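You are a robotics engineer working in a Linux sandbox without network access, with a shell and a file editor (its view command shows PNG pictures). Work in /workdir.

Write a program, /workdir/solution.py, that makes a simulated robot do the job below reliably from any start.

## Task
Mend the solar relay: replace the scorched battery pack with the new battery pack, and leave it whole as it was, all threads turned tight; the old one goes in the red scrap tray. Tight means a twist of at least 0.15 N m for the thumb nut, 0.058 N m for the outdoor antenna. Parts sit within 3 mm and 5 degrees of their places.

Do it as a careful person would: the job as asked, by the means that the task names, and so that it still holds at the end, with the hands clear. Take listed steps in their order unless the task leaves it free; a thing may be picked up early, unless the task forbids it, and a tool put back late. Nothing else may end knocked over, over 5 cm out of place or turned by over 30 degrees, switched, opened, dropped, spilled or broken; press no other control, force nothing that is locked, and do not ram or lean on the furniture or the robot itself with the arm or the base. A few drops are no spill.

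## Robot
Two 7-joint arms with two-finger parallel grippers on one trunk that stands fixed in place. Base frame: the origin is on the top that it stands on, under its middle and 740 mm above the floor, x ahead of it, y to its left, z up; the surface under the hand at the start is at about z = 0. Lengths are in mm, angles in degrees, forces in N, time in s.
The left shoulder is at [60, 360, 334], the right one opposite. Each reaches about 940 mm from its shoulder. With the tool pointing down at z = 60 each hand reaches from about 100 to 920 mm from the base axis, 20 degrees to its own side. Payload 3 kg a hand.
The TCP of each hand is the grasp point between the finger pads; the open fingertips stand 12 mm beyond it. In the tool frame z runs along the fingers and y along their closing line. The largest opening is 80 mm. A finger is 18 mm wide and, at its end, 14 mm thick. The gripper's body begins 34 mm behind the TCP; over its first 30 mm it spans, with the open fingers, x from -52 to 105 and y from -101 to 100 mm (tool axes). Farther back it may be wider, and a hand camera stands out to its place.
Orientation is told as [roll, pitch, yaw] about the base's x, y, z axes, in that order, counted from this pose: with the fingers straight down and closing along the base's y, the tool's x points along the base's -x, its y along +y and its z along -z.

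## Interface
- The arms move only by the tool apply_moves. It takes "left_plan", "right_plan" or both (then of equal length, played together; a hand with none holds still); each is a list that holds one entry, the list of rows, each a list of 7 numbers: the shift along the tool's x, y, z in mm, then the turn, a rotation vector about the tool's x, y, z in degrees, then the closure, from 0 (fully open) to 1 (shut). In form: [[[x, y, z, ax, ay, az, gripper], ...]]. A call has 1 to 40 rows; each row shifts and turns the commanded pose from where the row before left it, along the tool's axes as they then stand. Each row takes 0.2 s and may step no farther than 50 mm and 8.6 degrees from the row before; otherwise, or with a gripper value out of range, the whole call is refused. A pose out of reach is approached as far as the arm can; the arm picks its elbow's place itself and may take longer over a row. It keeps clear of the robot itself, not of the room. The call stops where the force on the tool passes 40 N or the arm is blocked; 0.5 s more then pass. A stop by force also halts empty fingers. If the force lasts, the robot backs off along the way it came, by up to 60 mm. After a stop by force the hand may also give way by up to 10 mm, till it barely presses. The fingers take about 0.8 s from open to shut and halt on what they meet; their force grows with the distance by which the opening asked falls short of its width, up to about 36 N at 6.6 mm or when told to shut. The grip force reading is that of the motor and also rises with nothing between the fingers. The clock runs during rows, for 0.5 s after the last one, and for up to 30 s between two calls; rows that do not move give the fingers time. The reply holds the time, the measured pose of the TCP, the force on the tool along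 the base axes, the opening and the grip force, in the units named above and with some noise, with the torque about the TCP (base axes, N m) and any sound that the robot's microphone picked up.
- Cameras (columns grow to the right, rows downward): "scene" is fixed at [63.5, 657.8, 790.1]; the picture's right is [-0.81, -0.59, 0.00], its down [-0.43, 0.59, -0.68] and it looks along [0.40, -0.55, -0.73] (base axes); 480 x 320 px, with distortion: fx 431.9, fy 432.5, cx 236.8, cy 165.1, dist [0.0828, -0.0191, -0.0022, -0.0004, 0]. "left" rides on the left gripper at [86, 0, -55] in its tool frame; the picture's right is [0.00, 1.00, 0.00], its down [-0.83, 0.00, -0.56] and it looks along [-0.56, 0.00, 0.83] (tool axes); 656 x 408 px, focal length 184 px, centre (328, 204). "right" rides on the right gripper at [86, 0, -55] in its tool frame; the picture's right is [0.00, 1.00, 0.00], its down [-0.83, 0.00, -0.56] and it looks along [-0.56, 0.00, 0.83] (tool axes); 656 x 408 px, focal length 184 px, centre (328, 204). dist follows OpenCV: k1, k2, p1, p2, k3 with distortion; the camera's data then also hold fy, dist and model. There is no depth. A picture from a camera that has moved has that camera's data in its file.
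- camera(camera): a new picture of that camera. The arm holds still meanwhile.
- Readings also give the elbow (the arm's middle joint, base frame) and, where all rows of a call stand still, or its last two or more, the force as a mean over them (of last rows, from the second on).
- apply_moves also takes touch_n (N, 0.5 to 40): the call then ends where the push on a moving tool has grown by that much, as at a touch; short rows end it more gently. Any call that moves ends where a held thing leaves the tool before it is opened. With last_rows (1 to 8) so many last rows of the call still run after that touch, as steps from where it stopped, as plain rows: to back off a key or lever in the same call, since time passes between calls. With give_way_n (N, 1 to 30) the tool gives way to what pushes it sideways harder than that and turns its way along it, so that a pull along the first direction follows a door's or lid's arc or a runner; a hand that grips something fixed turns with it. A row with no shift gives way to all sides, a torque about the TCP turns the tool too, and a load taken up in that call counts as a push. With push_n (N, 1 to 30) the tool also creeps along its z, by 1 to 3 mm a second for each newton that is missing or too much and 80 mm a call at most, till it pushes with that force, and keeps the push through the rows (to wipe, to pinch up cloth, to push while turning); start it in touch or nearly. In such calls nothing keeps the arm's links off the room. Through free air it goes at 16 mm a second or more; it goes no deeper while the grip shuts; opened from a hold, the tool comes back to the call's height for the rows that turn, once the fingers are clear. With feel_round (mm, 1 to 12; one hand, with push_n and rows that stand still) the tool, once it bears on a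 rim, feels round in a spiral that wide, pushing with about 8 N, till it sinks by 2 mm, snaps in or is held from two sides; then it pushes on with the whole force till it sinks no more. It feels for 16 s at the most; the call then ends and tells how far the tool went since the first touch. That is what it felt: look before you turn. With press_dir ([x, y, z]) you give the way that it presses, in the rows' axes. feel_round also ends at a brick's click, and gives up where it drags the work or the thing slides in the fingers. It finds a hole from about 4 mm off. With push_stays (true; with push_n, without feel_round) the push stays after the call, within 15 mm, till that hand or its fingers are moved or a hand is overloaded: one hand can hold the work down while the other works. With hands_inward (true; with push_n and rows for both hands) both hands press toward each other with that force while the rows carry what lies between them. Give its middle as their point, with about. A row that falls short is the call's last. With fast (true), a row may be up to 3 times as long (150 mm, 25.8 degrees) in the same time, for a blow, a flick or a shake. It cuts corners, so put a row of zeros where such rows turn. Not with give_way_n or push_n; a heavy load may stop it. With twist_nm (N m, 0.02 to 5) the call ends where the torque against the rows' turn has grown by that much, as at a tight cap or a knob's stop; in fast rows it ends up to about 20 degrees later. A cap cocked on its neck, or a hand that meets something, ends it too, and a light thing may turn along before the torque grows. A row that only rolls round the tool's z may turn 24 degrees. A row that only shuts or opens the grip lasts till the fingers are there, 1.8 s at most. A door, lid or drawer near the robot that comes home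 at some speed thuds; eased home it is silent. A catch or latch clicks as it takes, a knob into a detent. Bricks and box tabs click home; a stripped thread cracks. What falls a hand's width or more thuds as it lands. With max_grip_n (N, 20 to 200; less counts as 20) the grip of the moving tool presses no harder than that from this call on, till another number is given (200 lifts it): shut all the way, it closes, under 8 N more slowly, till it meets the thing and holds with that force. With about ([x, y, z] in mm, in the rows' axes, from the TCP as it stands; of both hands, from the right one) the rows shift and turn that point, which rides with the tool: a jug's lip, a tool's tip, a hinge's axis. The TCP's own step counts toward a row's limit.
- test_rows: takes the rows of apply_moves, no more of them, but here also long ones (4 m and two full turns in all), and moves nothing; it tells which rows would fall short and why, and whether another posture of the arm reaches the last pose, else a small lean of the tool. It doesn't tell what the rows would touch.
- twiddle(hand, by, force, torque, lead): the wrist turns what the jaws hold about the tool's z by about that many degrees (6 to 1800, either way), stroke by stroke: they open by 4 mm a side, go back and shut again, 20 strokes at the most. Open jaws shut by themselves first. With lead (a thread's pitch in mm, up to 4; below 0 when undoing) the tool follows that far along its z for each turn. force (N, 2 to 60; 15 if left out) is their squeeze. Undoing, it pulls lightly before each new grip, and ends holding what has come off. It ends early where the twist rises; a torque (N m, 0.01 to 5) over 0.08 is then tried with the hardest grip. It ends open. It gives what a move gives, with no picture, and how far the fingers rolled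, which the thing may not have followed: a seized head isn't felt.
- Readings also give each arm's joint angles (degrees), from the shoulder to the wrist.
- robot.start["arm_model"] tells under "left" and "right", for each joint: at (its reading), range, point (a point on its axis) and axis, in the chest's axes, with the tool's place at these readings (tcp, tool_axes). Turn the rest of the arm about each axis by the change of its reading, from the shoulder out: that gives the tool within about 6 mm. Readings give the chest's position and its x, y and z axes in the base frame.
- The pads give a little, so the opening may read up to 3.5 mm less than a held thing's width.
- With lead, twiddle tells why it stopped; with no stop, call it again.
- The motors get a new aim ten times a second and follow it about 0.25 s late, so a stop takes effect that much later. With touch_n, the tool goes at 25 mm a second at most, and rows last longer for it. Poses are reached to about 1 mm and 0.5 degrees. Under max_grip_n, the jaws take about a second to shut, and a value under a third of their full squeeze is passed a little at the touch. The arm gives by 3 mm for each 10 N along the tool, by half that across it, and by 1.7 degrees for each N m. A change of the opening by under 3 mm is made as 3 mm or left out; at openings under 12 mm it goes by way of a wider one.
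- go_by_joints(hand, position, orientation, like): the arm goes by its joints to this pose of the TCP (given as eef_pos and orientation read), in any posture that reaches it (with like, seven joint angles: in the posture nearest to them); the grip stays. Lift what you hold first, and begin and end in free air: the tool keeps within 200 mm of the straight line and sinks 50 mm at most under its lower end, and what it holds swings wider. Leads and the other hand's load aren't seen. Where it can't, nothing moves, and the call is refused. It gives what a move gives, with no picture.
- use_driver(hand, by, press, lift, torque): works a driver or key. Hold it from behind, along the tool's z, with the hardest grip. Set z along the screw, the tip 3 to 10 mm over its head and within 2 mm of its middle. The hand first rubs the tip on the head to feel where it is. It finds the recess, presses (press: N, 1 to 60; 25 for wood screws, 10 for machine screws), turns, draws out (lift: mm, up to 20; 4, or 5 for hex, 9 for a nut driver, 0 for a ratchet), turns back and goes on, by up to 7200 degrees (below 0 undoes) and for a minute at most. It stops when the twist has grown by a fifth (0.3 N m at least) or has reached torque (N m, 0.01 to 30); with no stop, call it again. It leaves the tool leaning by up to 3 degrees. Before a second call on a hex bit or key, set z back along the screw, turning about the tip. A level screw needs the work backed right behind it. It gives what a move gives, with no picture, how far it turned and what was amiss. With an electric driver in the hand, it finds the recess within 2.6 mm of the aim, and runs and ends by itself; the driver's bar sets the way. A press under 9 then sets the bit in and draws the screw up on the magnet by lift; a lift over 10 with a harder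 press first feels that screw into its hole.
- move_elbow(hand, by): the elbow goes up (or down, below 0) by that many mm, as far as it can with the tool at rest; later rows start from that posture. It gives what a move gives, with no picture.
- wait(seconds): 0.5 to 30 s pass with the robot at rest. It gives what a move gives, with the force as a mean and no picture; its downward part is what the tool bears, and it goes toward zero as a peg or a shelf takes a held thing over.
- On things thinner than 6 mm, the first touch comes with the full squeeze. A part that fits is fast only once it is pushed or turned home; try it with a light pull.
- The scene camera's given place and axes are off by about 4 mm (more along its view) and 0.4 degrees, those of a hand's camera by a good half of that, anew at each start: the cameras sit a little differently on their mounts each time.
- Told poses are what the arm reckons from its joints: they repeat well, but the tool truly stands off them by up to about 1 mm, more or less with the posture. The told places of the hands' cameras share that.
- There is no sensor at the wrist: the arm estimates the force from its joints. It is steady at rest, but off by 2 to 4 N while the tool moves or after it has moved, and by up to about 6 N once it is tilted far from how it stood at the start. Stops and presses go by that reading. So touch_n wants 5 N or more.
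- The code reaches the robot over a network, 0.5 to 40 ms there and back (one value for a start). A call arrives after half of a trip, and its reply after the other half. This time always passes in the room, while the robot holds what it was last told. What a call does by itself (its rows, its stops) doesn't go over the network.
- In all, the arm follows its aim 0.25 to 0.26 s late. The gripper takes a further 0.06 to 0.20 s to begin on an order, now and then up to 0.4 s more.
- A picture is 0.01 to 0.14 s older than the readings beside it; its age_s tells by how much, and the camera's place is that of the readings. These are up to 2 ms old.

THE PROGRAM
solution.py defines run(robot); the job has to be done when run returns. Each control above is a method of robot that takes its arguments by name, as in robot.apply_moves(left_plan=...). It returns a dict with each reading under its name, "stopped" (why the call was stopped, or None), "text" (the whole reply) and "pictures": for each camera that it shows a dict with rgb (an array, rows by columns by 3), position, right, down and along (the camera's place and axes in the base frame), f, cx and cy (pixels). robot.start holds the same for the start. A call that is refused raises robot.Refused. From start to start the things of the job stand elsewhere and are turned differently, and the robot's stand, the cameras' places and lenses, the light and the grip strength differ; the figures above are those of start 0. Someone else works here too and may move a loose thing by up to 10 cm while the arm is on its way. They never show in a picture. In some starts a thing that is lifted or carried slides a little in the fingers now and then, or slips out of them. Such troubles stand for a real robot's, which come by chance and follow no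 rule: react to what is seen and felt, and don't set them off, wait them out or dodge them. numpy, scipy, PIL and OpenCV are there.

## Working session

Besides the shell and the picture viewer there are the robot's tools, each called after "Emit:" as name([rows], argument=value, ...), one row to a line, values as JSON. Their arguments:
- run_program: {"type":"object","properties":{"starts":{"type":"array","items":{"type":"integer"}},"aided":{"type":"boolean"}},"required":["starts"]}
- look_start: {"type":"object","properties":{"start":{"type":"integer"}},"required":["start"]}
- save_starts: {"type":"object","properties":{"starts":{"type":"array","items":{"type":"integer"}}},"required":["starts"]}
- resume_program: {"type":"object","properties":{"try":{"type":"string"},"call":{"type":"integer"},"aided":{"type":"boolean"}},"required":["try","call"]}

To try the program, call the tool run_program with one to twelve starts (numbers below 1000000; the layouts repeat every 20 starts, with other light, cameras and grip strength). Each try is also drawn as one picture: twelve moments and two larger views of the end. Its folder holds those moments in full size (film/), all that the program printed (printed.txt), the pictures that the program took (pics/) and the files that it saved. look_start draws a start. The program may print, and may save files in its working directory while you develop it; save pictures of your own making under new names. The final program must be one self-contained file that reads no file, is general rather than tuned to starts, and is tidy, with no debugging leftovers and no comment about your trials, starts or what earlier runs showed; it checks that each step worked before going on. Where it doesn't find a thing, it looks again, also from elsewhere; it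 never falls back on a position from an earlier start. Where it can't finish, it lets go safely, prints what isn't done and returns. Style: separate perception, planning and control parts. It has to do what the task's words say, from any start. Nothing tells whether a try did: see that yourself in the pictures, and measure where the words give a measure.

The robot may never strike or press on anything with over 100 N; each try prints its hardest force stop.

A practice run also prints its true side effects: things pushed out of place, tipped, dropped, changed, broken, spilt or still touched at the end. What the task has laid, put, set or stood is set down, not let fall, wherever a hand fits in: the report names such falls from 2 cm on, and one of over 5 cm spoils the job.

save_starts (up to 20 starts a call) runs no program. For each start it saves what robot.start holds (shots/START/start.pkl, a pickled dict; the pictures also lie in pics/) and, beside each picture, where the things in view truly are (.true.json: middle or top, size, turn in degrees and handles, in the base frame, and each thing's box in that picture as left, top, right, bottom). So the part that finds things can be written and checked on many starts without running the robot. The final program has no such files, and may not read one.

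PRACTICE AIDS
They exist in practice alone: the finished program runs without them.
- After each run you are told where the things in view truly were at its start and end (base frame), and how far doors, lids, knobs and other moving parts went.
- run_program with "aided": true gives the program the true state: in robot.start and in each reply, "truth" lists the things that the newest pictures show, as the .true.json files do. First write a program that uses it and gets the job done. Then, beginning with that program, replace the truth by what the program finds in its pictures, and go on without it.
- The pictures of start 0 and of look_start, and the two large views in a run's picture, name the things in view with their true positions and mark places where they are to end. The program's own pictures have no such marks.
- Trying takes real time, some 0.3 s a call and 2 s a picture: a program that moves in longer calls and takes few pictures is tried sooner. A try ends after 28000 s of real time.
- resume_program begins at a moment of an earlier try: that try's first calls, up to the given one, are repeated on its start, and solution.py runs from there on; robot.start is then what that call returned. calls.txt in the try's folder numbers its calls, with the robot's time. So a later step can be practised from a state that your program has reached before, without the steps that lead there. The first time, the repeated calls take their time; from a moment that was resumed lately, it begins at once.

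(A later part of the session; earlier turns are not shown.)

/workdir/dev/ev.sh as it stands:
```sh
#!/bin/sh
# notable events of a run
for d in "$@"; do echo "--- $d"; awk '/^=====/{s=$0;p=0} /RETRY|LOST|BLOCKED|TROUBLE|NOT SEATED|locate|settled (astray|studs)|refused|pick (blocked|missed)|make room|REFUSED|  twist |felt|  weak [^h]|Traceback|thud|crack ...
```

Emit:
run_program(starts=[5101,5102,5103,5104,5106,5108,5112,5113,5115,5117,5118,5119])

```text
start 5101: the program ran to its end; ended at 890 s after 540 calls; force stops 0; side effects: none; picture: runs/063_start5101/film.png
truly, at the start (base frame, mm): relay base middle [227.0, 111.0, 38.0], turned -117.0 degrees; solar cover middle [227.0, 111.0, 47.0], turned -117.0 degrees; new battery pack middle [385.0, 22.0, 10.0], turned -90.0 degrees; thumb nut middle [247.0, 150.0, 75.0], turned -117.0 degrees; thumb nut middle [207.0, 71.0, 75.0], turned -117.0 degrees; outdoor antenna middle [282.0, 161.0, 115.0], turned -117.0 degrees; red scrap tray top [350.0, -181.0, 4.0], turned -125.0 degrees; leaflet middle [623.0, 146.0, 133.0], turned -81.0 degrees; red scrap tray middle [350.0, -181.0, 12.0], turned -125.0 degrees
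truly, at the end (base frame, mm): new battery pack middle [231.0, 108.0, 20.0], turned -113.0 degrees; scorched battery pack middle [351.0, -181.0, 14.0], turned -125.0 degrees; red scrap tray top [350.0, -181.0, 4.0], turned -125.0 degrees; brown postal box lid flap middle [303.0, -870.0, 2.0], turned to 0.0 degrees (shut 90.0, open 0.0)
truly, parts that move: brown postal box lid flap turns from 90 (shut) to 0 (open) degrees: 0 at the start, 0 to 0 on the way, 0 at the end
The relay is mended.

start 5102: the program ran to its end; ended at 903 s after 542 calls; force stops 0; side effects: none; picture: runs/063_start5102/film.png
truly, at the start (base frame, mm): relay base middle [278.0, 56.0, 38.0], turned -132.0 degrees; solar cover middle [278.0, 56.0, 47.0], turned -132.0 degrees; new battery pack middle [282.0, 228.0, 10.0], turned 177.0 degrees; thumb nut middle [308.0, 89.0, 75.0], turned -132.0 degrees; thumb nut middle [249.0, 24.0, 75.0], turned -132.0 degrees; outdoor antenna middle [345.0, 91.0, 115.0], turned -132.0 degrees; red scrap tray top [293.0, -167.0, 4.0], turned 145.0 degrees; leaflet middle [567.0, -147.0, 133.0], turned -77.0 degrees
truly, at the end (base frame, mm): relay base middle [279.0, 54.0, 38.0], turned -131.0 degrees; solar cover middle [279.0, 54.0, 47.0], turned -131.0 degrees; new battery pack middle [279.0, 54.0, 20.0], turned -131.0 degrees; thumb nut middle [308.0, 87.0, 75.0], turned 156.0 degrees; outdoor antenna middle [345.0, 90.0, 115.0], turned 95.0 degrees; red scrap tray top [293.0, -167.0, 4.0], turned 145.0 degrees
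The relay is mended.

start 5103: the program ran to its end; ended at 929 s after 578 calls; force stops 0; side effects: none; picture: runs/063_start5103/film.png
truly, at the start (base frame, mm): relay base middle [186.0, 128.0, 38.0], turned -72.0 degrees; solar cover middle [186.0, 128.0, 47.0], turned -72.0 degrees; new battery pack middle [329.0, 118.0, 10.0], turned -13.0 degrees; thumb nut middle [173.0, 170.0, 75.0], turned -72.0 degrees; thumb nut middle [199.0, 86.0, 75.0], turned -72.0 degrees; outdoor antenna middle [189.0, 202.0, 115.0], turned -72.0 degrees; red scrap tray top [320.0, -94.0, 4.0], turned -58.0 degrees; leaflet middle [576.0, 55.0, 133.0], turned -91.0 degrees; red scrap tray middle [320.0, -94.0, 12.0], turned -58.0 degrees
truly, at the end (base frame, mm): relay base middle [184.0, 129.0, 38.0], turned -70.0 degrees; solar cover middle [184.0, 129.0, 47.0], turned -70.0 degrees; new battery pack middle [184.0, 129.0, 20.0], turned -70.0 degrees; thumb nut middle [169.0, 170.0, 75.0], turned -133.0 degrees; thumb nut middle [199.0, 87.0, 75.0], turned -136.0 degrees; outdoor antenna middle [184.0, 203.0, 115.0], turned 161.0 degrees
The relay is mended.

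start 5104: the program ran to its end; ended at 881 s after 525 calls; force stops 0; side effects: none; picture: runs/063_start5104/film.png
truly, at the start (base frame, mm): relay base middle [176.0, 68.0, 38.0], turned -122.0 degrees; solar cover middle [176.0, 68.0, 47.0], turned -122.0 degrees; new battery pack middle [321.0, 172.0, 10.0], turned -113.0 degrees; thumb nut middle [200.0, 105.0, 75.0], turned -122.0 degrees; thumb nut middle [153.0, 31.0, 75.0], turned -122.0 degrees; outdoor antenna middle [235.0, 114.0, 115.0], turned -122.0 degrees; red scrap tray top [511.0, -96.0, 4.0], turned -84.0 degrees; leaflet middle [620.0, 232.0, 133.0], turned -90.0 degrees; red scrap tray middle [511.0, -96.0, 12.0], turned -84.0 degrees
truly, at the end (base frame, mm): new battery pack middle [177.0, 68.0, 20.0], turned -120.0 degrees; red scrap tray top [511.0, -96.0, 4.0], turned -84.0 degrees; brown postal box lid flap middle [303.0, -870.0, 2.0], turned to 0.0 degrees (shut 90.0, open 0.0)
truly, parts that move: brown postal box lid flap turns from 90 (shut) to 0 (open) degrees: 0 at the start, 0 to 0 on the way, 0 at the end
The relay is mended.

start 5106: the program ran to its end; ended at 901 s after 546 calls; force stops 0; side effects: none; picture: runs/063_start5106/film.png
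truly, at the start (base frame, mm): relay base middle [336.0, 65.0, 38.0], turned -119.0 degrees; solar cover middle [336.0, 65.0, 47.0], turned -119.0 degrees; new battery pack middle [445.0, 211.0, 10.0], turned -9.0 degrees; thumb nut middle [357.0, 103.0, 75.0], turned -119.0 degrees; thumb nut middle [314.0, 26.0, 75.0], turned -119.0 degrees; outdoor antenna middle [392.0, 113.0, 115.0], turned -119.0 degrees; red scrap tray top [367.0, -178.0, 4.0], turned -38.0 degrees; leaflet middle [598.0, -187.0, 133.0], turned -86.0 degrees; red scrap tray middle [367.0, -178.0, 12.0], turned -38.0 degrees
truly, at the end (base frame, mm): relay base middle [338.0, 61.0, 38.0], turned -116.0 degrees; solar cover middle [339.0, 61.0, 47.0], turned -116.0 degrees; new battery pack middle [338.0, 61.0, 20.0], turned -116.0 degrees
The relay is mended.

start 5108: the program ran to its end; ended at 1056 s after 638 calls; force stops 0; side effects: none; picture: runs/063_start5108/film.png
truly, at the start (base frame, mm): relay base middle [386.0, 166.0, 38.0], turned -85.0 degrees; solar cover middle [386.0, 166.0, 47.0], turned -85.0 degrees; new battery pack middle [303.0, 365.0, 10.0], turned 140.0 degrees; thumb nut middle [382.0, 210.0, 75.0], turned -85.0 degrees; thumb nut middle [389.0, 122.0, 75.0], turned -85.0 degrees; outdoor antenna middle [406.0, 238.0, 115.0], turned -85.0 degrees; red scrap tray top [362.0, -110.0, 4.0], turned -106.0 degrees; leaflet middle [597.0, 183.0, 133.0], turned -80.0 degrees; red scrap tray middle [362.0, -110.0, 12.0], turned -106.0 degrees
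truly, at the end (base frame, mm): relay base middle [388.0, 164.0, 38.0], turned -85.0 degrees; solar cover middle [388.0, 164.0, 47.0], turned -85.0 degrees; new battery pack middle [388.0, 164.0, 20.0], turned -85.0 degrees; thumb nut middle [384.0, 208.0, 75.0], turned -154.0 degrees; thumb nut middle [392.0, 120.0, 75.0], turned 151.0 degrees; outdoor antenna middle [407.0, 236.0, 115.0], turned 141.0 degrees; red scrap tray top [362.0, -110.0, 4.0], turned -106.0 degrees
The relay is mended.

start 5112: the program ran to its end; ended at 932 s after 559 calls; force stops 0; side effects: none; picture: runs/063_start5112/film.png
truly, at the start (base frame, mm): relay base middle [280.0, 54.0, 38.0], turned -122.0 degrees; solar cover middle [280.0, 54.0, 47.0], turned -122.0 degrees; new battery pack middle [361.0, 225.0, 10.0], turned 145.0 degrees; thumb nut middle [304.0, 91.0, 75.0], turned -122.0 degrees; thumb nut middle [257.0, 17.0, 75.0], turned -122.0 degrees; outdoor antenna middle [339.0, 99.0, 115.0], turned -122.0 degrees; leaflet middle [549.0, 72.0, 133.0], turned -95.0 degrees; red scrap tray middle [445.0, -263.0, 12.0], turned -105.0 degrees
truly, at the end (base frame, mm): relay base middle [280.0, 53.0, 38.0], turned -122.0 degrees; solar cover middle [280.0, 54.0, 47.0], turned -122.0 degrees; new battery pack middle [280.0, 53.0, 20.0], turned -122.0 degrees; thumb nut middle [303.0, 91.0, 75.0], turned -130.0 degrees; thumb nut middle [257.0, 16.0, 75.0], turned 179.0 degrees; outdoor antenna middle [338.0, 99.0, 115.0], turned 94.0 degrees; scorched battery pack middle [445.0, -262.0, 14.0], turned -105.0 degrees; red scrap tray top [445.0, -264.0, 4.0], turned -105.0 degrees
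The relay is mended.

start 5113: the program ran to its end; ended at 909 s after 561 calls; force stops 0; side effects: none; picture: runs/063_start5113/film.png
truly, at the start (base frame, mm): relay base middle [279.0, 93.0, 38.0], turned -136.0 degrees; solar cover middle [279.0, 93.0, 47.0], turned -136.0 degrees; new battery pack middle [290.0, 276.0, 10.0], turned 172.0 degrees; thumb nut middle [310.0, 123.0, 75.0], turned -136.0 degrees; thumb nut middle [247.0, 62.0, 75.0], turned -136.0 degrees; outdoor antenna middle [347.0, 123.0, 115.0], turned -136.0 degrees; red scrap tray top [341.0, -278.0, 4.0], turned -93.0 degrees; leaflet middle [569.0, -28.0, 133.0], turned -102.0 degrees; red scrap tray middle [341.0, -278.0, 12.0], turned -93.0 degrees
truly, at the end (base frame, mm): relay base middle [276.0, 94.0, 38.0], turned -133.0 degrees; solar cover middle [276.0, 94.0, 47.0], turned -133.0 degrees; new battery pack middle [276.0, 94.0, 20.0], turned -133.0 degrees; outdoor antenna middle [343.0, 127.0, 115.0], turned 87.0 degrees
The relay is mended.

start 5115: the program ran to its end; ended at 1028 s after 633 calls; force stops 0; side effects: none; picture: runs/063_start5115/film.png
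truly, at the start (base frame, mm): relay base middle [319.0, 29.0, 38.0], turned -82.0 degrees; solar cover middle [319.0, 29.0, 47.0], turned -82.0 degrees; new battery pack middle [445.0, 34.0, 10.0], turned 46.0 degrees; thumb nut middle [312.0, 73.0, 75.0], turned -82.0 degrees; thumb nut middle [325.0, -14.0, 75.0], turned -82.0 degrees; outdoor antenna middle [334.0, 102.0, 115.0], turned -82.0 degrees; red scrap tray top [533.0, -307.0, 4.0], turned -121.0 degrees; leaflet middle [610.0, 44.0, 133.0], turned -92.0 degrees; red scrap tray middle [533.0, -307.0, 12.0], turned -121.0 degrees
truly, at the end (base frame, mm): relay base middle [316.0, 29.0, 38.0], turned -81.0 degrees; solar cover middle [316.0, 29.0, 47.0], turned -82.0 degrees; new battery pack middle [316.0, 29.0, 20.0], turned -82.0 degrees; thumb nut middle [309.0, 72.0, 75.0], turned 179.0 degrees; thumb nut middle [322.0, -15.0, 75.0], turned -138.0 degrees; outdoor antenna middle [331.0, 102.0, 115.0], turned 133.0 degrees; scorched battery pack middle [532.0, -307.0, 14.0], turned -121.0 degrees; red scrap tray top [533.0, -307.0, 4.0], turned -121.0 degrees
The relay is mended.

start 5117: the program ran to its end; ended at 909 s after 544 calls; force stops 0; side effects: none; picture: runs/063_start5117/film.png
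truly, at the start (base frame, mm): relay base middle [230.0, 84.0, 38.0], turned -177.0 degrees; solar cover middle [230.0, 84.0, 47.0], turned -177.0 degrees; new battery pack middle [349.0, 268.0, 10.0], turned 113.0 degrees; thumb nut middle [274.0, 87.0, 75.0], turned -177.0 degrees; thumb nut middle [186.0, 82.0, 75.0], turned -177.0 degrees; outdoor antenna middle [301.0, 62.0, 115.0], turned -177.0 degrees; red scrap tray top [313.0, -301.0, 4.0], turned -90.0 degrees; leaflet middle [612.0, 149.0, 133.0], turned -92.0 degrees
truly, at the end (base frame, mm): relay base middle [231.0, 80.0, 38.0], turned -178.0 degrees; solar cover middle [231.0, 80.0, 47.0], turned -177.0 degrees; new battery pack middle [231.0, 80.0, 20.0], turned -177.0 degrees; thumb nut middle [275.0, 82.0, 75.0], turned 105.0 degrees; outdoor antenna middle [302.0, 57.0, 115.0], turned 50.0 degrees; scorched battery pack middle [319.0, -304.0, 14.0], turned 150.0 degrees
The relay is mended.

start 5118: the program ran to its end; ended at 925 s after 535 calls; force stops 0; side effects: none; picture: runs/063_start5118/film.png
truly, at the start (base frame, mm): relay base middle [256.0, 120.0, 38.0], turned -137.0 degrees; solar cover middle [256.0, 120.0, 47.0], turned -137.0 degrees; new battery pack middle [419.0, 260.0, 10.0], turned -118.0 degrees; thumb nut middle [288.0, 150.0, 75.0], turned -137.0 degrees; thumb nut middle [224.0, 90.0, 75.0], turned -137.0 degrees; outdoor antenna middle [325.0, 149.0, 115.0], turned -137.0 degrees; red scrap tray top [291.0, -341.0, 4.0], turned -60.0 degrees; leaflet middle [553.0, -23.0, 133.0], turned -102.0 degrees
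truly, at the end (base frame, mm): relay base middle [271.0, 117.0, 38.0], turned -109.0 degrees; solar cover middle [272.0, 116.0, 47.0], turned -109.0 degrees; new battery pack middle [271.0, 117.0, 20.0], turned -109.0 degrees; thumb nut middle [286.0, 158.0, 75.0], turned 179.0 degrees; thumb nut middle [257.0, 75.0, 75.0], turned 138.0 degrees; outdoor antenna middle [319.0, 174.0, 115.0], turned 93.0 degrees; scorched battery pack middle [303.0, -361.0, 14.0], turned -31.0 degrees; red scrap tray top [291.0, -341.0, 4.0], turned -60.0 degrees
The relay is mended.

start 5119: the program ran to its end; ended at 906 s after 548 calls; force stops 1, the hardest at 40 N; side effects: none; picture: runs/063_start5119/film.png
truly, at the start (base frame, mm): relay base middle [284.0, -34.0, 38.0], turned -114.0 degrees; solar cover middle [284.0, -34.0, 47.0], turned -114.0 degrees; new battery pack middle [147.0, 80.0, 10.0], turned -9.0 degrees; thumb nut middle [302.0, 6.0, 75.0], turned -114.0 degrees; thumb nut middle [267.0, -74.0, 75.0], turned -114.0 degrees; outdoor antenna middle [337.0, 20.0, 115.0], turned -114.0 degrees; red scrap tray top [480.0, -237.0, 4.0], turned -120.0 degrees; leaflet middle [559.0, 94.0, 133.0], turned -96.0 degrees; red scrap tray middle [480.0, -237.0, 12.0], turned -120.0 degrees
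truly, at the end (base frame, mm): relay base middle [285.0, -31.0, 38.0], turned -114.0 degrees; solar cover middle [285.0, -30.0, 47.0], turned -114.0 degrees; thumb nut middle [303.0, 9.0, 75.0], turned -10.0 degrees; thumb nut middle [268.0, -71.0, 75.0], turned -151.0 degrees; outdoor antenna middle [337.0, 23.0, 115.0], turned 116.0 degrees; scorched battery pack middle [480.0, -237.0, 14.0], turned -120.0 degrees; red scrap tray top [480.0, -237.0, 4.0], turned -120.0 degrees
The relay is mended.
```

```bash
cd /workdir; N=14 dev/ev.sh runs/063_start51{08,15,17,18,19} | grep -v "twist " | cut -c1-150; echo; grep -v gap runs/063_start5118/log.txt | grep -n "thread\|=====" | awk '/=====/{print;next} {split($0,a,"\\] "); split(a[2],b," "); if (b[1]>1.5||b[1]<-1.5) print}' | cut -c1-150
```

```text
--- runs/063_start5108
===== 4 cover table call 165 t 287
LOST cover a part has slipped out
   locate cover q 0.87 e 0.95 n 150 moved [9.8, -0.2, -25.5] 0.4 tilt 0.0
   locate cover q 0.78 e 0.85 n 150 moved [0.1, 0.1, 0.5] -0.0 tilt 0.1
===== 10 new pack relay call 292 t 455
LOST new pack a part has slipped out
   locate new pack q 0.78 e 0.94 n 150 moved [-26.6, 64.4, -63.0] -0.1 tilt 1.0
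   locate new pack q 0.73 e 0.88 n 150 moved [0.0, -0.3, 0.2] 0.1 tilt 0.6
===== 16 thumb nut relay call 433 t 661
===== 17 thumb nut relay call 491 t 779
--- runs/063_start5115
===== 10 new pack relay call 267 t 420
LOST new pack a part has slipped out
   locate new pack q 0.83 e 0.97 n 150 moved [-30.0, -28.1, -49.1] 0.0 tilt 0.3
   locate new pack q 0.8 e 0.95 n 150 moved [0.3, 0.1, -0.2] -0.0 tilt 0.1
===== 13 sleeve relay call 373 t 580
  weak sleeve 0.0
RETRY the sleeve has been moved
===== 16 thumb nut relay call 425 t 643
===== 17 thumb nut relay call 502 t 783
===== 18 antenna relay call 568 t 912
--- runs/063_start5117
===== 16 thumb nut relay call 357 t 545
===== 17 thumb nut relay call 416 t 668
===== 18 antenna relay call 484 t 796
--- runs/063_start5118
===== 16 thumb nut relay call 354 t 553
===== 17 thumb nut relay call 417 t 695
===== 18 antenna relay call 482 t 821
--- runs/063_start5119
===== 16 thumb nut relay call 379 t 576
===== 17 thumb nut relay call 437 t 688
===== 18 antenna relay call 495 t 804

27:===== 1 antenna table call 22 t 43
76:===== 2 thumb nut table call 59 t 99
89:   thread thumb nut q 0.86 e 0.91 n 100 moved [-0.1, 0.4, -0.0] 8.0 tilt 0.0
141:===== 3 thumb nut table call 112 t 193
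206:===== 4 cover table call 165 t 287
232:===== 5 board table call 181 t 308
258:===== 6 sleeve table call 197 t 331
285:===== 7 sleeve table call 214 t 354
311:===== 8 clamp table call 230 t 373
337:===== 9 old pack tray call 246 t 395
364:===== 10 new pack relay call 262 t 422
394:===== 11 clamp relay call 279 t 449
420:===== 12 sleeve relay call 294 t 471
446:===== 13 sleeve relay call 309 t 490
472:===== 14 board relay call 324 t 508
498:===== 15 cover relay call 339 t 534
524:===== 16 thumb nut relay call 354 t 553
583:   thread thumb nut q 0.65 e 0.71 n 100 moved [0.1, -0.1, 0.0] 7.8 tilt 0.0
589:   thread thumb nut q 0.85 e 0.9 n 100 moved [-2.9, 6.5, -0.0] 2.2 tilt 0.0
602:===== 17 thumb nut relay call 417 t 695
627:   thread thumb nut q 0.77 e 0.81 n 100 moved [-0.7, 0.7, 0.0] -8.4 tilt 0.0
671:   thread thumb nut q 0.7 e 0.75 n 100 moved [-0.7, -0.2, 0.0] 7.3 tilt 0.0
683:===== 18 antenna relay call 482 t 821
```

```bash
cd /workdir; grep -v gap runs/062_start438/log.txt | awk '/^===== 2/{f=1} /^===== 4/{exit} f' | cut -c1-150 | head -70; grep -n "stopped" runs/063_start5119/log.txt | grep -v TOUCH | cut -c1-260
```

```text
===== 2 thumb nut table call 60 t 101
  plan pick relay True [224.7, 89.9, 81.5, 118.3, -0.0, 0.0] 0 24.4
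#61 test 
#62 ap r 105.5 224.5 90.5 126.9 | -0.1 0.1 -27.2 F -0.2 0.6 0.0 T -0.04 w 32.3 J 29 105
#63 pic 14
   follow cover q 0.92 e 0.95 n 100 moved [0.3, 0.0, -0.0] 0.2 tilt 0.0 ERR [1.0, 0.1, 0.5] -0.5 tilt 0
#64 ap r 106.5 225.4 89.6 126.9 | -0.1 0.1 -27.2 F 0.1 0.7 -0.1 T -0.04 w 32.3 J 29 105
#65 ap r 108.8 225.2 89.7 81.3 | -0.2 0.1 -27.2 F 0.3 -0.4 -1.2 T -0.03 w 32.3 J 26 111 touch=7
#66 pic 15
   follow cover q 0.74 e 0.78 n 100 moved [0.3, -0.3, -0.0] 0.0 tilt 0.0 ERR [1.3, -0.2, 0.5] -0.5 tilt 0
#67 ap r 109.9 225.0 89.4 81.2 | -0.1 0.1 -27.2 F 0.12 -1.25 -0.89 T -0.02 w 24.0 J 26 111
#68 ap r 111.6 225.0 89.4 81.2 | 0.1 -0.1 -2.0 F 0.6 1.9 -1.1 T -0.02 w 24.0 J 29 89
#69 pic 16
   thread thumb nut q 0.83 e 0.87 n 100 moved [-0.1, 0.4, -0.0] 8.0 tilt 0.0 ERR [0.3, -0.2, -0.0] - tilt 0
#70 ap r 115.0 225.0 89.2 81.7 | 0.2 0.1 -102.9 F -2.1 -3.8 -0.5 T 0.0 w 24.0 J 67 -143
#71 ap r 116.3 225.1 89.3 81.7 | 0.1 0.1 -102.7 F -0.7 0.2 -1.34 T 0.03 w 31.9 J 67 -143
#72 ap r 119.4 225.3 89.6 81.9 | 0.3 0.0 -27.8 F 0.0 0.2 -0.9 T -0.12 w 31.9 J 24 112
#73 ap r 120.5 225.1 89.4 81.9 | -0.1 0.2 -27.2 F 0.06 -0.32 -0.32 T -0.04 w 24.4 J 25 111
#74 ap r 123.7 225.5 89.1 82.5 | 0.0 0.0 -103.0 F -0.2 -2.9 -0.3 T -0.14 w 24.2 J 67 -144
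#75 ap r 125.5 225.5 89.0 82.4 | 0.0 0.0 -102.8 F 0.46 1.33 -0.48 T -0.1 w 32.3 J 67 -144
#76 ap r 128.6 225.9 89.6 82.9 | -0.1 0.2 -27.5 F -0.2 -0.1 -0.6 T -0.32 w 32.3 J 24 110
#77 ap r 129.6 225.8 89.3 82.9 | 0.0 0.1 -27.3 F 0.26 -1.46 -0.06 T -0.28 w 24.0 J 24 110
#78 ap r 132.7 225.4 89.3 83.4 | 0.1 0.1 -102.9 F 0.0 -2.5 -0.5 T -0.08 w 24.0 J 67 -144
#79 ap r 133.6 225.8 89.7 83.5 | 0.1 0.1 -103.4 F 0.39 -0.42 -0.88 T -0.06 w 31.9 J 67 -143
#80 ap r 136.7 225.1 90.1 83.6 | -0.1 -0.2 -27.8 F 1.5 0.6 -0.3 T -0.18 w 31.9 J 25 112
#81 ap r 137.7 225.1 89.9 83.5 | -0.1 -0.2 -27.1 F 0.71 0.17 0.26 T -0.16 w 24.4 J 25 111
#82 ap r 140.9 224.8 89.2 84.2 | 0.0 0.1 -102.7 F -3.2 -2.5 0.4 T -0.27 w 24.4 J 67 -144
#83 ap r 142.6 224.9 89.2 84.1 | 0.1 0.1 -102.6 F -0.43 0.17 0.02 T -0.23 w 32.3 J 67 -144
#84 ap r 145.9 225.6 90.0 84.2 | 0.0 0.0 -27.6 F -0.3 -0.5 -0.5 T -0.09 w 32.3 J 24 111
#85 ap r 146.8 225.3 89.1 84.0 | -0.1 -0.1 -27.5 F -0.94 -1.75 -0.37 T -0.26 w 24.0 J 24 110
#86 ap r 150.7 225.1 89.8 84.9 | 0.0 0.0 -103.3 F 1.1 -0.4 -1.1 T -0.24 w 24.0 J 67 -144
#87 ap r 152.9 225.0 90.0 85.0 | -0.1 0.0 -103.3 F 0.47 -0.06 0.21 T -0.04 w 31.9 J 68 -143
#88 ap r 156.0 225.2 89.8 85.3 | -0.1 0.2 -27.7 F 0.8 0.6 -0.3 T -0.13 w 31.9 J 25 110
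#89 ap r 157.1 225.3 90.1 85.4 | -0.1 0.2 -27.0 F 0.62 1.1 -0.29 T -0.13 w 24.4 J 25 110
#90 ap r 160.2 225.1 89.1 86.1 | 0.0 0.1 -102.8 F -3.0 -2.0 -1.3 T 0.1 w 24.4 J 68 -144
#91 ap r 161.6 225.1 89.2 86.2 | 0.0 0.1 -102.6 F -0.53 0.98 -1.43 T 0.1 w 32.3 J 68 -144
#92 ap r 164.7 225.3 89.7 85.9 | 0.1 0.2 -27.8 F 0.6 1.1 -0.5 T 0.04 w 32.3 J 25 111
#93 ap r 165.8 225.3 89.5 85.9 | 0.0 0.1 -27.1 F 0.52 0.48 0.03 T -0.11 w 24.0 J 26 110
#94 ap r 169.0 224.8 89.9 86.9 | 0.2 0.0 -102.9 F -1.7 -1.0 -0.5 T -0.31 w 24.0 J 68 -143
#95 ap r 170.3 224.8 90.0 86.8 | 0.1 0.1 -102.8 F 0.78 -0.06 -0.47 T -0.26 w 31.9 J 68 -144
#96 ap r 173.4 225.5 90.1 87.0 | 0.1 -0.1 -27.7 F 1.3 -0.2 -1.2 T -0.24 w 31.9 J 26 111
#97 ap r 174.5 225.2 90.4 87.2 | 0.1 -0.1 -27.0 F 1.88 -0.06 -0.81 T -0.14 w 24.4 J 26 111
#98 ap r 177.7 224.8 89.3 88.2 | 0.0 -0.1 -103.0 F -2.9 -4.8 -1.4 T -0.14 w 24.4 J 68 -144
#99 ap r 179.0 224.8 89.4 88.4 | 0.0 -0.1 -102.9 F -0.6 -0.79 -1.56 T -0.1 w 32.3 J 68 -144
#100 ap r 182.1 225.1 89.5 87.7 | 0.0 0.1 -27.5 F 0.8 0.4 -1.1 T -0.2 w 32.3 J 26 110
#101 ap r 183.1 225.0 89.2 87.6 | 0.0 0.1 -27.4 F 0.72 0.12 -1.77 T -0.23 w 24.0 J 26 110
#102 ap r 184.6 225.0 90.0 87.9 | -0.1 0.0 76.3 F 0.1 -0.8 -0.8 T -0.03 w 24.0 J 45 19
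#103 ap r 185.9 225.2 89.7 94.0 | -0.1 0.1 76.1 F 1.6 0.4 -1.9 T -0.2 w 24.0 J 46 18
#104 pic 17
   flat cover q 0.88 e 0.95 n 100 moved [-1.6, 1.2, -0.1] 2.0 tilt 0.1 ERR [0.7, 0.3, 0.4] -0.5 tilt 0
#105 ap r 186.9 224.9 89.6 101.7 | -0.1 0.1 76.1 F 0.2 0.2 -1.7 T -0.24 w 24.0 J 48 17
  plan put table [348.0, 36.0, 14.5, 120.0, -0.0, 0.0] 0.0
#106 test 
#107 ap r 189.8 348.0 35.9 39.5 | 0.1 -0.1 120.0 F 0.8 0.6 -0.9 T 0.01 w 24.0 J 42 -30
#108 pic 18
   held thumb nut q 0.85 e 1.0 n 100 moved [-0.2, -0.1, -0.4] -0.0 tilt 0.3 ERR [-0.2, -0.2, -0.4] - tilt 0
   in hand [-0.0, 0.2, 14.9] [-0.0, -0.1, 0.2]
#109 ap r 190.8 348.0 36.0 39.4 | 0.1 -0.1 120.1 F 0.9 0.6 -0.8 T 0.01 w 24.0 J 42 -30
#110 ap r 193.5 348.4 36.6 14.7 | 0.1 -0.1 120.1 F 1.3 1.1 -1.2 T 0.16 w 24.0 J 38 -28 touch=5 stopped in row 11 (right hand): TOUCH
   touch True -0.24
#111 ap r 194.4 348.4 36.7 14.7 | 0.1 0.4 120.1 F 0.65 0.97 -1.29 T 0.04 w 31.9 J 37 -27
#112 ap r 195.7 348.3 36.2 59.3 | 0.1 0.4 120.1 F 0.4 0.7 -1.4 T -0.14 w 31.9 J 44 -32
#113 pic 19
   follow thumb nut q 0.79 e 0.92 n 100 moved [0.4, 0.0, 0.0] -1.2 tilt 0.0 ERR [0.4, 0.0, 0.0] - tilt 0
  settled table [348.4, 36.0, 0.0] 0.0
===== 3 thumb nut table call 113 t 196
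  plan pick relay True [289.1, 150.4, 81.5, 118.5, -0.0, 0.0] 0 24.4
#114 mo r 197.5 348.2 36.4 59.4 | 0.1 0.3 120.1 F -0.1 0.4 -1.0 T -0.14 w 31.9 J 12 -56 by=200 right hand out of reach, approached as far as the arm c
#115 test 
#116 ap r 202.7 289.8 150.2 126.8 | 0.1 -0.2 -31.3 F 0.1 0.8 0.3 T 0.03 w 31.9 J -3 96
336:#219 ap r 362.8 396.4 -91.4 14.4 | 0.0 0.2 30.0 F 1.2 -0.7 -1.9 T 0.01 w 14.2 J -9 -8 touch=5 stops so far: 1, the hardest at 40 N stopped in row 11 (right hand): the force on the tool passed its limit at 40 N (the readings are from after the stop); the co
479:stopped in row 10 (right hand): the force on the tool changed by as much as was asked; the commanded pose now lies on the row's line, as far along as the tool got
744:#431 tw r 682.0 303.3 7.3 81.2 | -0.1 0.2 103.5 F 2.72 0.52 -1.51 T -0.12 w 38.2 J -4 -48 by=700 force=15 torqu=0.18 lead=1.0 stops so far: 1, the hardest at 40 N fingers rolled: 220.0 strokes: 4 stopped: the twist at the wrist rose to the torque asked for
823:#489 tw r 797.9 267.6 -71.3 81.2 | -0.1 0.0 82.2 F 0.45 -0.73 -0.44 T -0.05 w 39.1 J 23 -23 by=700 force=15 torqu=0.18 lead=1.0 stops so far: 1, the hardest at 40 N fingers rolled: 246.0 strokes: 4 stopped: the twist at the wrist rose to the torque asked f
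886:#531 tw r 880.5 337.5 22.7 137.0 | -0.1 0.3 106.4 F 1.83 -0.35 -2.11 T -0.01 w 17.6 J 26 -46 by=700 force=15 torqu=0.088 lead=1.0 stops so far: 1, the hardest at 40 N fingers rolled: 221.0 strokes: 4 stopped: the twist at the wrist rose to the torque asked
```

```bash
cd /workdir; grep -v gap runs/063_start5118/log.txt | awk '/^===== 16/{f=1} /^===== 18/{exit} f' | cut -c1-135 | sed -n '18,200p' | grep -v "^#... pic\|test"
```

```text
   follow cover q 0.85 e 0.9 n 100 moved [0.1, -0.5, -0.0] 0.1 tilt 0.0
#365 ap r 568.2 286.6 152.0 96.9 | 0.0 0.0 166.0 F -0.7 -2.0 2.4 T 0.05 w 23.9 J 11 -94
#366 ap r 570.4 286.7 152.4 87.0 | -0.1 0.0 165.9 F -1.2 -2.1 3.2 T -0.05 w 23.9 J 11 -94 touch=5 stopped in row 8 (right hand): TOUCH
   touch True -0.38 [0.2, 0.5, 5.6]
#367 ap r 572.9 287.0 152.0 86.7 | -0.1 -0.2 86.4 F 0.6 -0.5 2.5 T -0.03 w 23.9 J -4 -23
#368 ap r 573.9 286.9 151.9 86.6 | -0.1 -0.2 86.0 F 0.53 -0.25 1.85 T -0.1 w 31.9 J -4 -22
#369 ap r 574.6 287.0 152.0 86.7 | -0.1 -0.2 86.0 F 0.73 -0.31 1.71 T -0.09 w 31.9 J -4 -22
   thread thumb nut q 0.78 e 0.83 n 100 moved [0.1, 0.6, -0.0] -0.2 tilt 0.0
#371 ap r 575.9 286.5 153.0 87.7 | -0.1 -0.2 86.0 F 0.7 -0.5 1.6 T -0.11 w 31.9 J -4 -22
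#372 ap r 576.9 286.7 153.0 87.7 | -0.1 -0.2 86.0 F 1.44 0.33 1.24 T -0.12 w 23.9 J -4 -22
#373 ap r 579.0 287.5 151.4 87.6 | 0.1 0.0 -31.0 F 3.8 -5.1 2.5 T -0.01 w 23.9 J -25 82 twist=0.24
#374 ap r 580.3 286.0 152.2 87.5 | 0.1 0.0 -31.0 F 0.0 -2.4 1.7 T 0.14 w 31.9 J -25 82
#375 ap r 583.4 286.7 152.2 87.1 | 0.3 0.0 -106.3 F 2.4 -1.0 3.0 T -0.14 w 31.9 J 27 -170
#376 ap r 584.4 286.8 152.1 87.2 | 0.0 -0.2 -106.8 F 0.5 -0.6 2.8 T -0.04 w 24.3 J 28 -171
#377 ap r 587.7 286.7 152.1 86.3 | 0.1 0.0 -30.8 F -0.5 -1.1 1.7 T -0.03 w 24.3 J -26 82 twist=0.24
#378 ap r 588.6 286.7 152.1 86.3 | 0.1 0.0 -30.8 F 0.0 -0.9 1.7 T -0.05 w 31.5 J -26 82
#379 ap r 592.0 286.2 152.5 86.2 | 0.0 -0.4 -106.7 F -0.3 0.3 1.0 T 0.01 w 31.5 J 27 -171
#380 ap r 593.1 286.7 152.4 86.1 | 0.0 -0.4 -106.7 F 1.3 -0.1 2.4 T 0.04 w 23.9 J 27 -171
#381 ap r 596.3 286.8 152.0 85.3 | 0.0 0.1 -30.8 F -0.9 -1.6 1.5 T -0.08 w 23.9 J -25 82 twist=0.24
#382 ap r 597.2 286.8 152.0 85.4 | 0.0 0.1 -30.8 F -0.5 -1.4 1.5 T -0.07 w 31.9 J -25 82
#383 ap r 600.5 286.2 152.4 85.5 | 0.3 0.0 -106.7 F -0.2 -1.6 2.0 T -0.17 w 31.9 J 27 -170
#384 ap r 601.6 286.7 152.5 85.5 | 0.3 0.0 -106.8 F 1.6 0.3 0.3 T -0.06 w 24.3 J 27 -170
#385 ap r 604.8 286.7 152.1 84.7 | 0.0 0.0 -30.9 F -0.9 -0.6 3.4 T -0.17 w 24.3 J -25 82 twist=0.24
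#386 ap r 605.7 286.7 152.1 84.7 | 0.0 0.0 -30.9 F -0.6 -0.5 3.4 T -0.16 w 31.5 J -25 82
#387 ap r 608.8 286.6 152.5 84.0 | 0.3 -0.2 -106.4 F 1.0 -0.7 3.5 T -0.04 w 31.5 J 27 -170
#388 ap r 609.8 286.9 152.1 85.0 | 0.2 -0.2 -107.0 F 1.3 -1.4 2.5 T -0.01 w 23.9 J 27 -170
#389 ap r 612.9 287.2 152.1 84.0 | 0.0 -0.1 -31.2 F 1.8 -1.8 2.4 T -0.06 w 23.9 J -25 82 twist=0.24
#390 ap r 614.4 286.0 152.6 84.2 | 0.0 -0.1 -30.7 F 0.8 -0.8 1.8 T -0.06 w 31.9 J -25 82
#391 ap r 617.5 286.4 152.9 84.1 | 0.0 0.0 -106.4 F -2.8 -3.0 2.9 T 0.01 w 31.9 J 27 -171
#392 ap r 618.6 286.6 152.7 83.9 | 0.0 0.0 -106.6 F 0.2 -2.1 2.3 T 0.01 w 24.3 J 27 -171
#393 ap r 621.8 287.3 152.2 83.2 | -0.1 0.0 -30.9 F -0.1 0.9 3.5 T -0.06 w 24.3 J -26 81 twist=0.24
#394 ap r 623.2 287.3 152.2 83.1 | -0.1 0.0 -30.9 F -0.1 0.2 3.5 T -0.03 w 31.5 J -26 81
#395 ap r 626.3 286.0 152.1 83.3 | 0.3 -0.1 -106.4 F -0.2 -0.9 2.2 T 0.17 w 31.5 J 27 -170
#396 ap r 627.3 286.5 152.5 83.3 | 0.2 -0.1 -106.5 F -0.3 -1.6 1.4 T -0.05 w 23.9 J 27 -170
#397 ap r 631.2 287.6 151.9 82.4 | 0.0 0.0 -31.3 F 3.3 -2.6 2.7 T 0.0 w 23.9 J -25 82 twist=0.24
#398 ap r 632.7 286.4 152.6 82.4 | 0.0 0.0 -30.8 F 0.6 0.0 3.1 T -0.02 w 31.9 J -24 82
#399 ap r 635.8 286.4 152.2 82.1 | 0.1 -0.3 -106.2 F -1.4 -2.1 1.3 T 0.01 w 31.9 J 28 -170
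#400 ap r 636.7 287.0 151.9 81.8 | 0.1 -0.4 -106.9 F 2.0 -1.2 1.6 T 0.11 w 24.3 J 28 -170
#401 ap r 638.4 287.0 151.9 81.7 | 0.1 -0.1 -149.9 F 0.3 -1.9 2.0 T -0.1 w 24.3 J 19 -132 twist=0.24
#402 ap r 640.1 286.2 152.5 82.0 | 0.1 -0.2 -149.9 F 0.3 -0.1 2.4 T 0.08 w 31.5 J 19 -132
   thread thumb nut q 0.65 e 0.71 n 100 moved [0.1, -0.1, 0.0] 7.8 tilt 0.0
#404 ap r 641.5 286.2 152.5 82.1 | 0.1 -0.1 -149.9 F 0.3 -0.1 2.3 T 0.08 w 31.5 J 19 -132
#405 ap r 643.1 287.2 152.8 82.4 | -0.2 -0.2 110.5 F -0.4 -1.7 3.4 T -0.12 w 31.5 J 1 -44
#406 tw r 670.4 286.6 153.0 97.7 | -0.6 0.0 111.8 F -0.9 -1.5 2.6 T -0.01 w 80.2 J 13 -38 by=700 force=15 torqu=0.18 lead=1.0 stopped: 
#407 ap r 671.6 286.7 151.9 97.7 | -0.5 0.0 111.8 F -0.36 -1.42 1.38 T 0.04 w 31.9 J 13 -38
   thread thumb nut q 0.85 e 0.9 n 100 moved [-2.9, 6.5, -0.0] 2.2 tilt 0.0
#409 ap r 674.0 283.7 158.2 81.6 | 0.0 0.0 111.7 F -0.3 -1.4 3.1 T 0.12 w 31.9 J 13 -37
#410 ap r 674.7 283.8 158.2 81.7 | 0.0 0.0 111.7 F -0.2 -1.5 3.2 T 0.12 w 31.9 J 13 -37
#411 tw r 689.1 284.2 158.6 81.5 | -0.1 0.2 115.1 F -2.86 -3.41 2.52 T -0.04 w 39.1 J 15 -39 by=700 force=15 torqu=0.18 lead=1.0 finger
#412 ap r 690.3 284.2 158.6 81.5 | -0.1 0.2 115.1 F -2.51 -3.28 2.92 T -0.04 w 23.9 J 15 -39
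#413 ap r 692.0 284.1 158.6 81.5 | 0.0 0.3 104.6 F -1.6 -4.4 5.6 T 0.33 w 23.9 J 13 -30
#414 ap r 693.0 284.1 158.5 81.4 | 0.0 0.3 104.0 F -0.44 -1.84 2.55 T 0.12 w 31.9 J 13 -29
   twist thumb nut 693.0 1 0.21
#415 ap r 693.7 284.1 158.5 81.5 | 0.0 0.3 104.0 F -0.43 -1.64 2.2 T 0.11 w 31.9 J 13 -29
#416 ap r 695.0 284.6 158.8 108.0 | 0.0 0.2 104.0 F 0.5 -2.2 1.1 T -0.06 w 31.9 J 14 -30
   follow cover q 0.85 e 0.89 n 100 moved [0.3, 0.5, 0.0] 0.1 tilt 0.0
   seated thumb nut q 0.92 e 0.97 n 100 moved [-0.4, 0.4, -0.3] 0.1 tilt 0.4
===== 17 thumb nut relay call 417 t 695
  plan pick table True [364.5, 52.7, 14.5, 150.0, -0.0, 0.0] 0 24.4
#419 ap r 697.8 364.2 52.6 59.8 | -0.2 0.1 150.1 F -1.0 -0.6 2.4 T 0.07 w 31.9 J 16 -84
   follow thumb nut q 0.75 e 0.86 n 100 moved [-0.4, -0.1, 0.0] -1.1 tilt 0.0
#421 ap r 698.9 364.2 52.6 59.9 | -0.2 0.1 150.0 F -1.0 -0.7 2.3 T 0.08 w 31.9 J 16 -84
#422 ap r 701.4 364.1 53.0 14.5 | -0.1 0.1 150.0 F 0.5 -0.7 3.2 T 0.03 w 31.9 J 12 -82 touch=7
   follow thumb nut q 0.49 e 0.7 n 100 moved [-0.0, 0.1, 0.0] 0.3 tilt 0.0
#424 ap r 702.4 364.1 52.5 14.7 | 0.1 -0.1 150.0 F 0.02 -0.55 3.19 T 0.05 w 23.9 J 12 -82
  plan put relay [256.8, 75.6, 81.5, 177.0, -0.0, 0.0] 0.0
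#426 ap r 704.6 256.6 74.9 102.5 | 0.1 0.1 177.1 F -0.6 -2.5 3.5 T 0.02 w 23.9 J 28 -100
   held thumb nut q 0.95 e 1.0 n 100 moved [-0.0, -0.2, -0.4] -0.0 tilt 0.1
   in hand [0.0, 0.2, 14.9] [-0.0, 0.1, -0.0]
   follow cover q 0.86 e 0.9 n 100 moved [0.2, -0.3, 0.0] -0.0 tilt 0.0
#428 ap r 705.7 257.2 75.9 96.8 | 0.1 0.0 177.1 F 0.0 -1.4 0.7 T -0.06 w 23.9 J 27 -99
#429 ap r 707.8 256.8 75.6 87.5 | -0.1 0.1 177.1 F -0.5 -1.0 4.2 T 0.02 w 23.9 J 26 -98 touch=5 stopped in row 7 (right hand): TOUCH
   touch True -0.43 [-0.3, 0.0, 5.6]
#430 ap r 710.3 256.3 74.8 87.2 | 0.0 0.1 97.0 F -5.9 -1.3 5.3 T 0.02 w 23.9 J 13 -24
#431 ap r 711.4 257.0 75.4 87.2 | -0.1 0.1 97.0 F -3.2 -0.25 2.93 T -0.1 w 31.9 J 13 -24
#432 ap r 712.1 257.0 75.4 87.2 | -0.1 0.1 97.0 F -1.52 -0.05 1.85 T -0.11 w 31.9 J 13 -24
   thread thumb nut q 0.77 e 0.81 n 100 moved [-0.7, 0.7, 0.0] -8.4 tilt 0.0
#434 ap r 713.5 256.8 76.2 86.9 | -0.1 0.1 97.0 F -0.7 -0.5 1.6 T 0.02 w 31.9 J 13 -24
#435 ap r 714.7 256.3 76.1 86.8 | -0.1 0.1 97.0 F -0.22 -0.44 1.84 T 0.01 w 23.9 J 13 -24
#436 ap r 716.4 256.3 75.2 86.8 | -0.3 0.1 -31.8 F -0.1 -4.0 3.2 T 0.01 w 23.9 J -9 93 twist=0.24
#437 ap r 717.7 256.1 76.3 86.8 | -0.3 0.1 -31.4 F 0.7 -0.6 1.8 T 0.02 w 31.9 J -9 92
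#438 ap r 720.8 256.0 76.3 87.1 | -0.1 -0.3 -106.7 F -0.2 -1.4 1.7 T -0.09 w 31.9 J 40 -166
#439 ap r 721.8 256.0 76.3 87.0 | -0.1 -0.3 -107.4 F 0.3 -1.5 1.4 T -0.08 w 24.3 J 40 -165
#440 ap r 726.1 255.5 75.7 86.0 | 0.0 0.0 -31.6 F -4.0 -2.0 3.9 T -0.02 w 24.3 J -8 93 twist=0.24
#441 ap r 727.5 256.4 76.2 86.0 | 0.0 0.0 -31.2 F 1.7 -1.8 1.4 T -0.18 w 31.5 J -8 93
#442 ap r 730.7 255.8 76.2 86.0 | 0.2 0.0 -107.0 F -2.1 -1.5 3.9 T -0.03 w 31.5 J 40 -164
#443 ap r 731.9 256.0 76.1 86.0 | -0.2 -0.4 -107.2 F -1.4 -3.0 2.2 T 0.02 w 23.9 J 41 -164
#444 ap r 735.1 255.5 75.9 85.3 | 0.0 0.0 -31.6 F -1.7 -1.9 4.1 T 0.01 w 23.9 J -9 92 twist=0.24
#445 ap r 736.5 256.5 76.3 85.2 | 0.0 0.0 -31.5 F -1.9 -1.6 1.2 T 0.1 w 31.9 J -9 92
#446 ap r 739.7 255.6 76.1 84.9 | 0.0 0.0 -107.0 F -1.7 -2.6 2.9 T -0.02 w 31.9 J 40 -164
#447 ap r 740.6 256.2 76.4 85.5 | 0.0 0.1 -107.3 F -1.0 -0.7 3.1 T 0.06 w 24.3 J 40 -164
#448 ap r 743.7 255.5 76.2 84.8 | 0.0 0.1 -31.9 F -2.1 -2.9 3.2 T 0.04 w 24.3 J -10 92 twist=0.24
#449 ap r 745.1 256.4 76.5 84.6 | 0.0 0.1 -31.6 F -1.2 -0.8 1.1 T -0.06 w 31.5 J -10 92
#450 ap r 748.2 256.7 75.9 84.8 | -0.1 -0.2 -106.8 F -0.4 -2.5 2.1 T 0.04 w 31.5 J 40 -165
#451 ap r 749.2 256.8 76.9 84.9 | -0.1 -0.3 -107.5 F 1.3 -0.9 2.9 T 0.07 w 23.9 J 40 -164
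#452 ap r 752.3 255.1 76.5 84.2 | 0.1 0.2 -31.7 F -2.5 -1.6 4.9 T 0.06 w 23.9 J -8 93 twist=0.24
#453 ap r 753.7 256.3 76.6 84.3 | 0.1 0.2 -31.3 F -0.3 -1.8 2.5 T 0.15 w 31.9 J -8 92
#454 ap r 756.8 256.0 76.3 83.3 | -0.2 -0.2 -107.0 F -0.7 -1.8 2.0 T -0.13 w 31.9 J 42 -163
#455 ap r 758.1 256.1 76.3 83.5 | -0.1 -0.1 -107.3 F 2.4 -3.6 2.8 T 0.07 w 24.3 J 41 -163
#456 ap r 761.2 255.5 75.8 82.8 | 0.1 0.2 -31.6 F -2.1 -1.6 1.4 T 0.13 w 24.3 J -8 93 twist=0.24
#457 ap r 762.6 255.9 76.0 82.9 | 0.1 0.2 -31.1 F 0.2 -1.1 2.6 T 0.09 w 31.5 J -8 92
#458 ap r 765.8 256.7 76.1 83.1 | -0.2 -0.1 -106.8 F -0.1 -0.3 0.8 T 0.06 w 31.5 J 42 -163
#459 ap r 766.7 256.3 76.2 83.0 | -0.2 -0.2 -107.5 F -2.5 0.9 1.5 T -0.01 w 23.9 J 42 -163
#460 ap r 770.2 256.1 75.6 82.1 | 0.1 0.2 -31.7 F -2.1 -4.3 3.9 T -0.02 w 23.9 J -8 93 twist=0.24
#461 ap r 771.2 256.1 75.6 82.1 | 0.1 0.2 -31.2 F -0.7 -2.1 2.4 T 0.07 w 31.9 J -8 92
#462 ap r 774.3 256.5 76.5 82.6 | -0.2 -0.1 -106.9 F 0.4 0.1 4.3 T -0.11 w 31.9 J 42 -163
#463 ap r 775.3 256.3 76.3 82.4 | -0.2 -0.1 -107.5 F 0.5 -2.4 3.2 T -0.06 w 24.3 J 42 -162
#464 ap r 776.2 256.7 76.1 82.4 | -0.2 0.0 -139.1 F 0.7 -1.7 4.3 T 0.0 w 24.3 J 36 -134 twist=0.24
#465 ap r 777.7 256.7 76.1 82.3 | -0.2 -0.1 -139.1 F 0.0 -2.2 4.3 T -0.02 w 32.7 J 36 -134
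   thread thumb nut q 0.64 e 0.68 n 100 moved [0.5, -0.8, 0.0] 0.2 tilt 0.0
#467 ap r 779.0 256.7 76.1 82.3 | -0.2 0.0 -139.0 F 0.0 -2.3 4.3 T -0.02 w 32.7 J 36 -134
#468 ap r 780.7 256.7 75.5 81.9 | 0.0 -0.1 110.4 F -1.3 -2.1 0.4 T 0.17 w 32.7 J 16 -36
#469 tw r 808.2 255.7 74.9 80.9 | 0.1 -0.5 105.3 F 1.12 -0.69 2.56 T 0.08 w 39.1 J 11 -34 by=700 force=15 torqu=0.18 lead=1.0 fingers r
#470 ap r 809.1 255.7 74.9 80.9 | 0.0 -0.5 105.3 F 1.03 -0.71 2.9 T 0.08 w 23.9 J 11 -34
#471 ap r 810.8 255.7 74.9 80.9 | 0.0 -0.5 94.8 F 0.3 -1.5 0.3 T 0.16 w 23.9 J 9 -25
#472 ap r 811.8 255.7 74.9 80.8 | -0.1 -0.5 94.2 F 0.28 -1.17 0.27 T -0.04 w 31.9 J 9 -24
   twist thumb nut 811.8 1 0.2
#473 ap r 812.5 255.7 74.9 80.9 | -0.1 -0.5 94.2 F 0.36 -0.82 0.21 T -0.05 w 31.9 J 9 -24
   thread thumb nut q 0.7 e 0.75 n 100 moved [-0.7, -0.2, 0.0] 7.3 tilt 0.0
#475 ap r 813.9 256.8 75.1 81.9 | -0.2 0.0 94.2 F -1.2 -1.7 2.1 T 0.05 w 31.9 J 8 -24
#476 ap r 814.7 256.0 74.9 81.7 | -0.3 0.1 110.9 F 0.0 0.8 1.2 T -0.04 w 31.9 J 11 -38
#477 ap r 815.6 256.1 75.0 81.8 | -0.2 0.1 110.9 F -1.0 -0.1 1.5 T -0.04 w 24.3 J 11 -38
#478 ap r 817.4 255.8 75.4 81.8 | 0.0 0.1 100.2 F -0.1 -1.5 4.7 T 0.25 w 24.3 J 10 -29
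#479 ap r 818.5 255.8 75.4 81.8 | 0.0 0.1 100.0 F 0.06 -1.34 4.49 T 0.08 w 32.3 J 10 -29
   twist thumb nut 818.5 2 0.17
#480 ap r 819.2 255.8 75.4 81.8 | 0.0 0.2 100.0 F 0.21 -1.3 4.35 T 0.08 w 32.3 J 10 -29
#481 ap r 820.6 256.3 75.2 107.4 | 0.0 0.2 100.0 F -0.5 -2.2 2.1 T -0.02 w 32.3 J 11 -30
   follow cover q 0.83 e 0.86 n 100 moved [0.2, -0.1, 0.0] -0.1 tilt 0.0
   seated thumb nut q 0.91 e 0.95 n 100 moved [-0.8, 0.5, -0.5] -4.2 tilt 1.0
```

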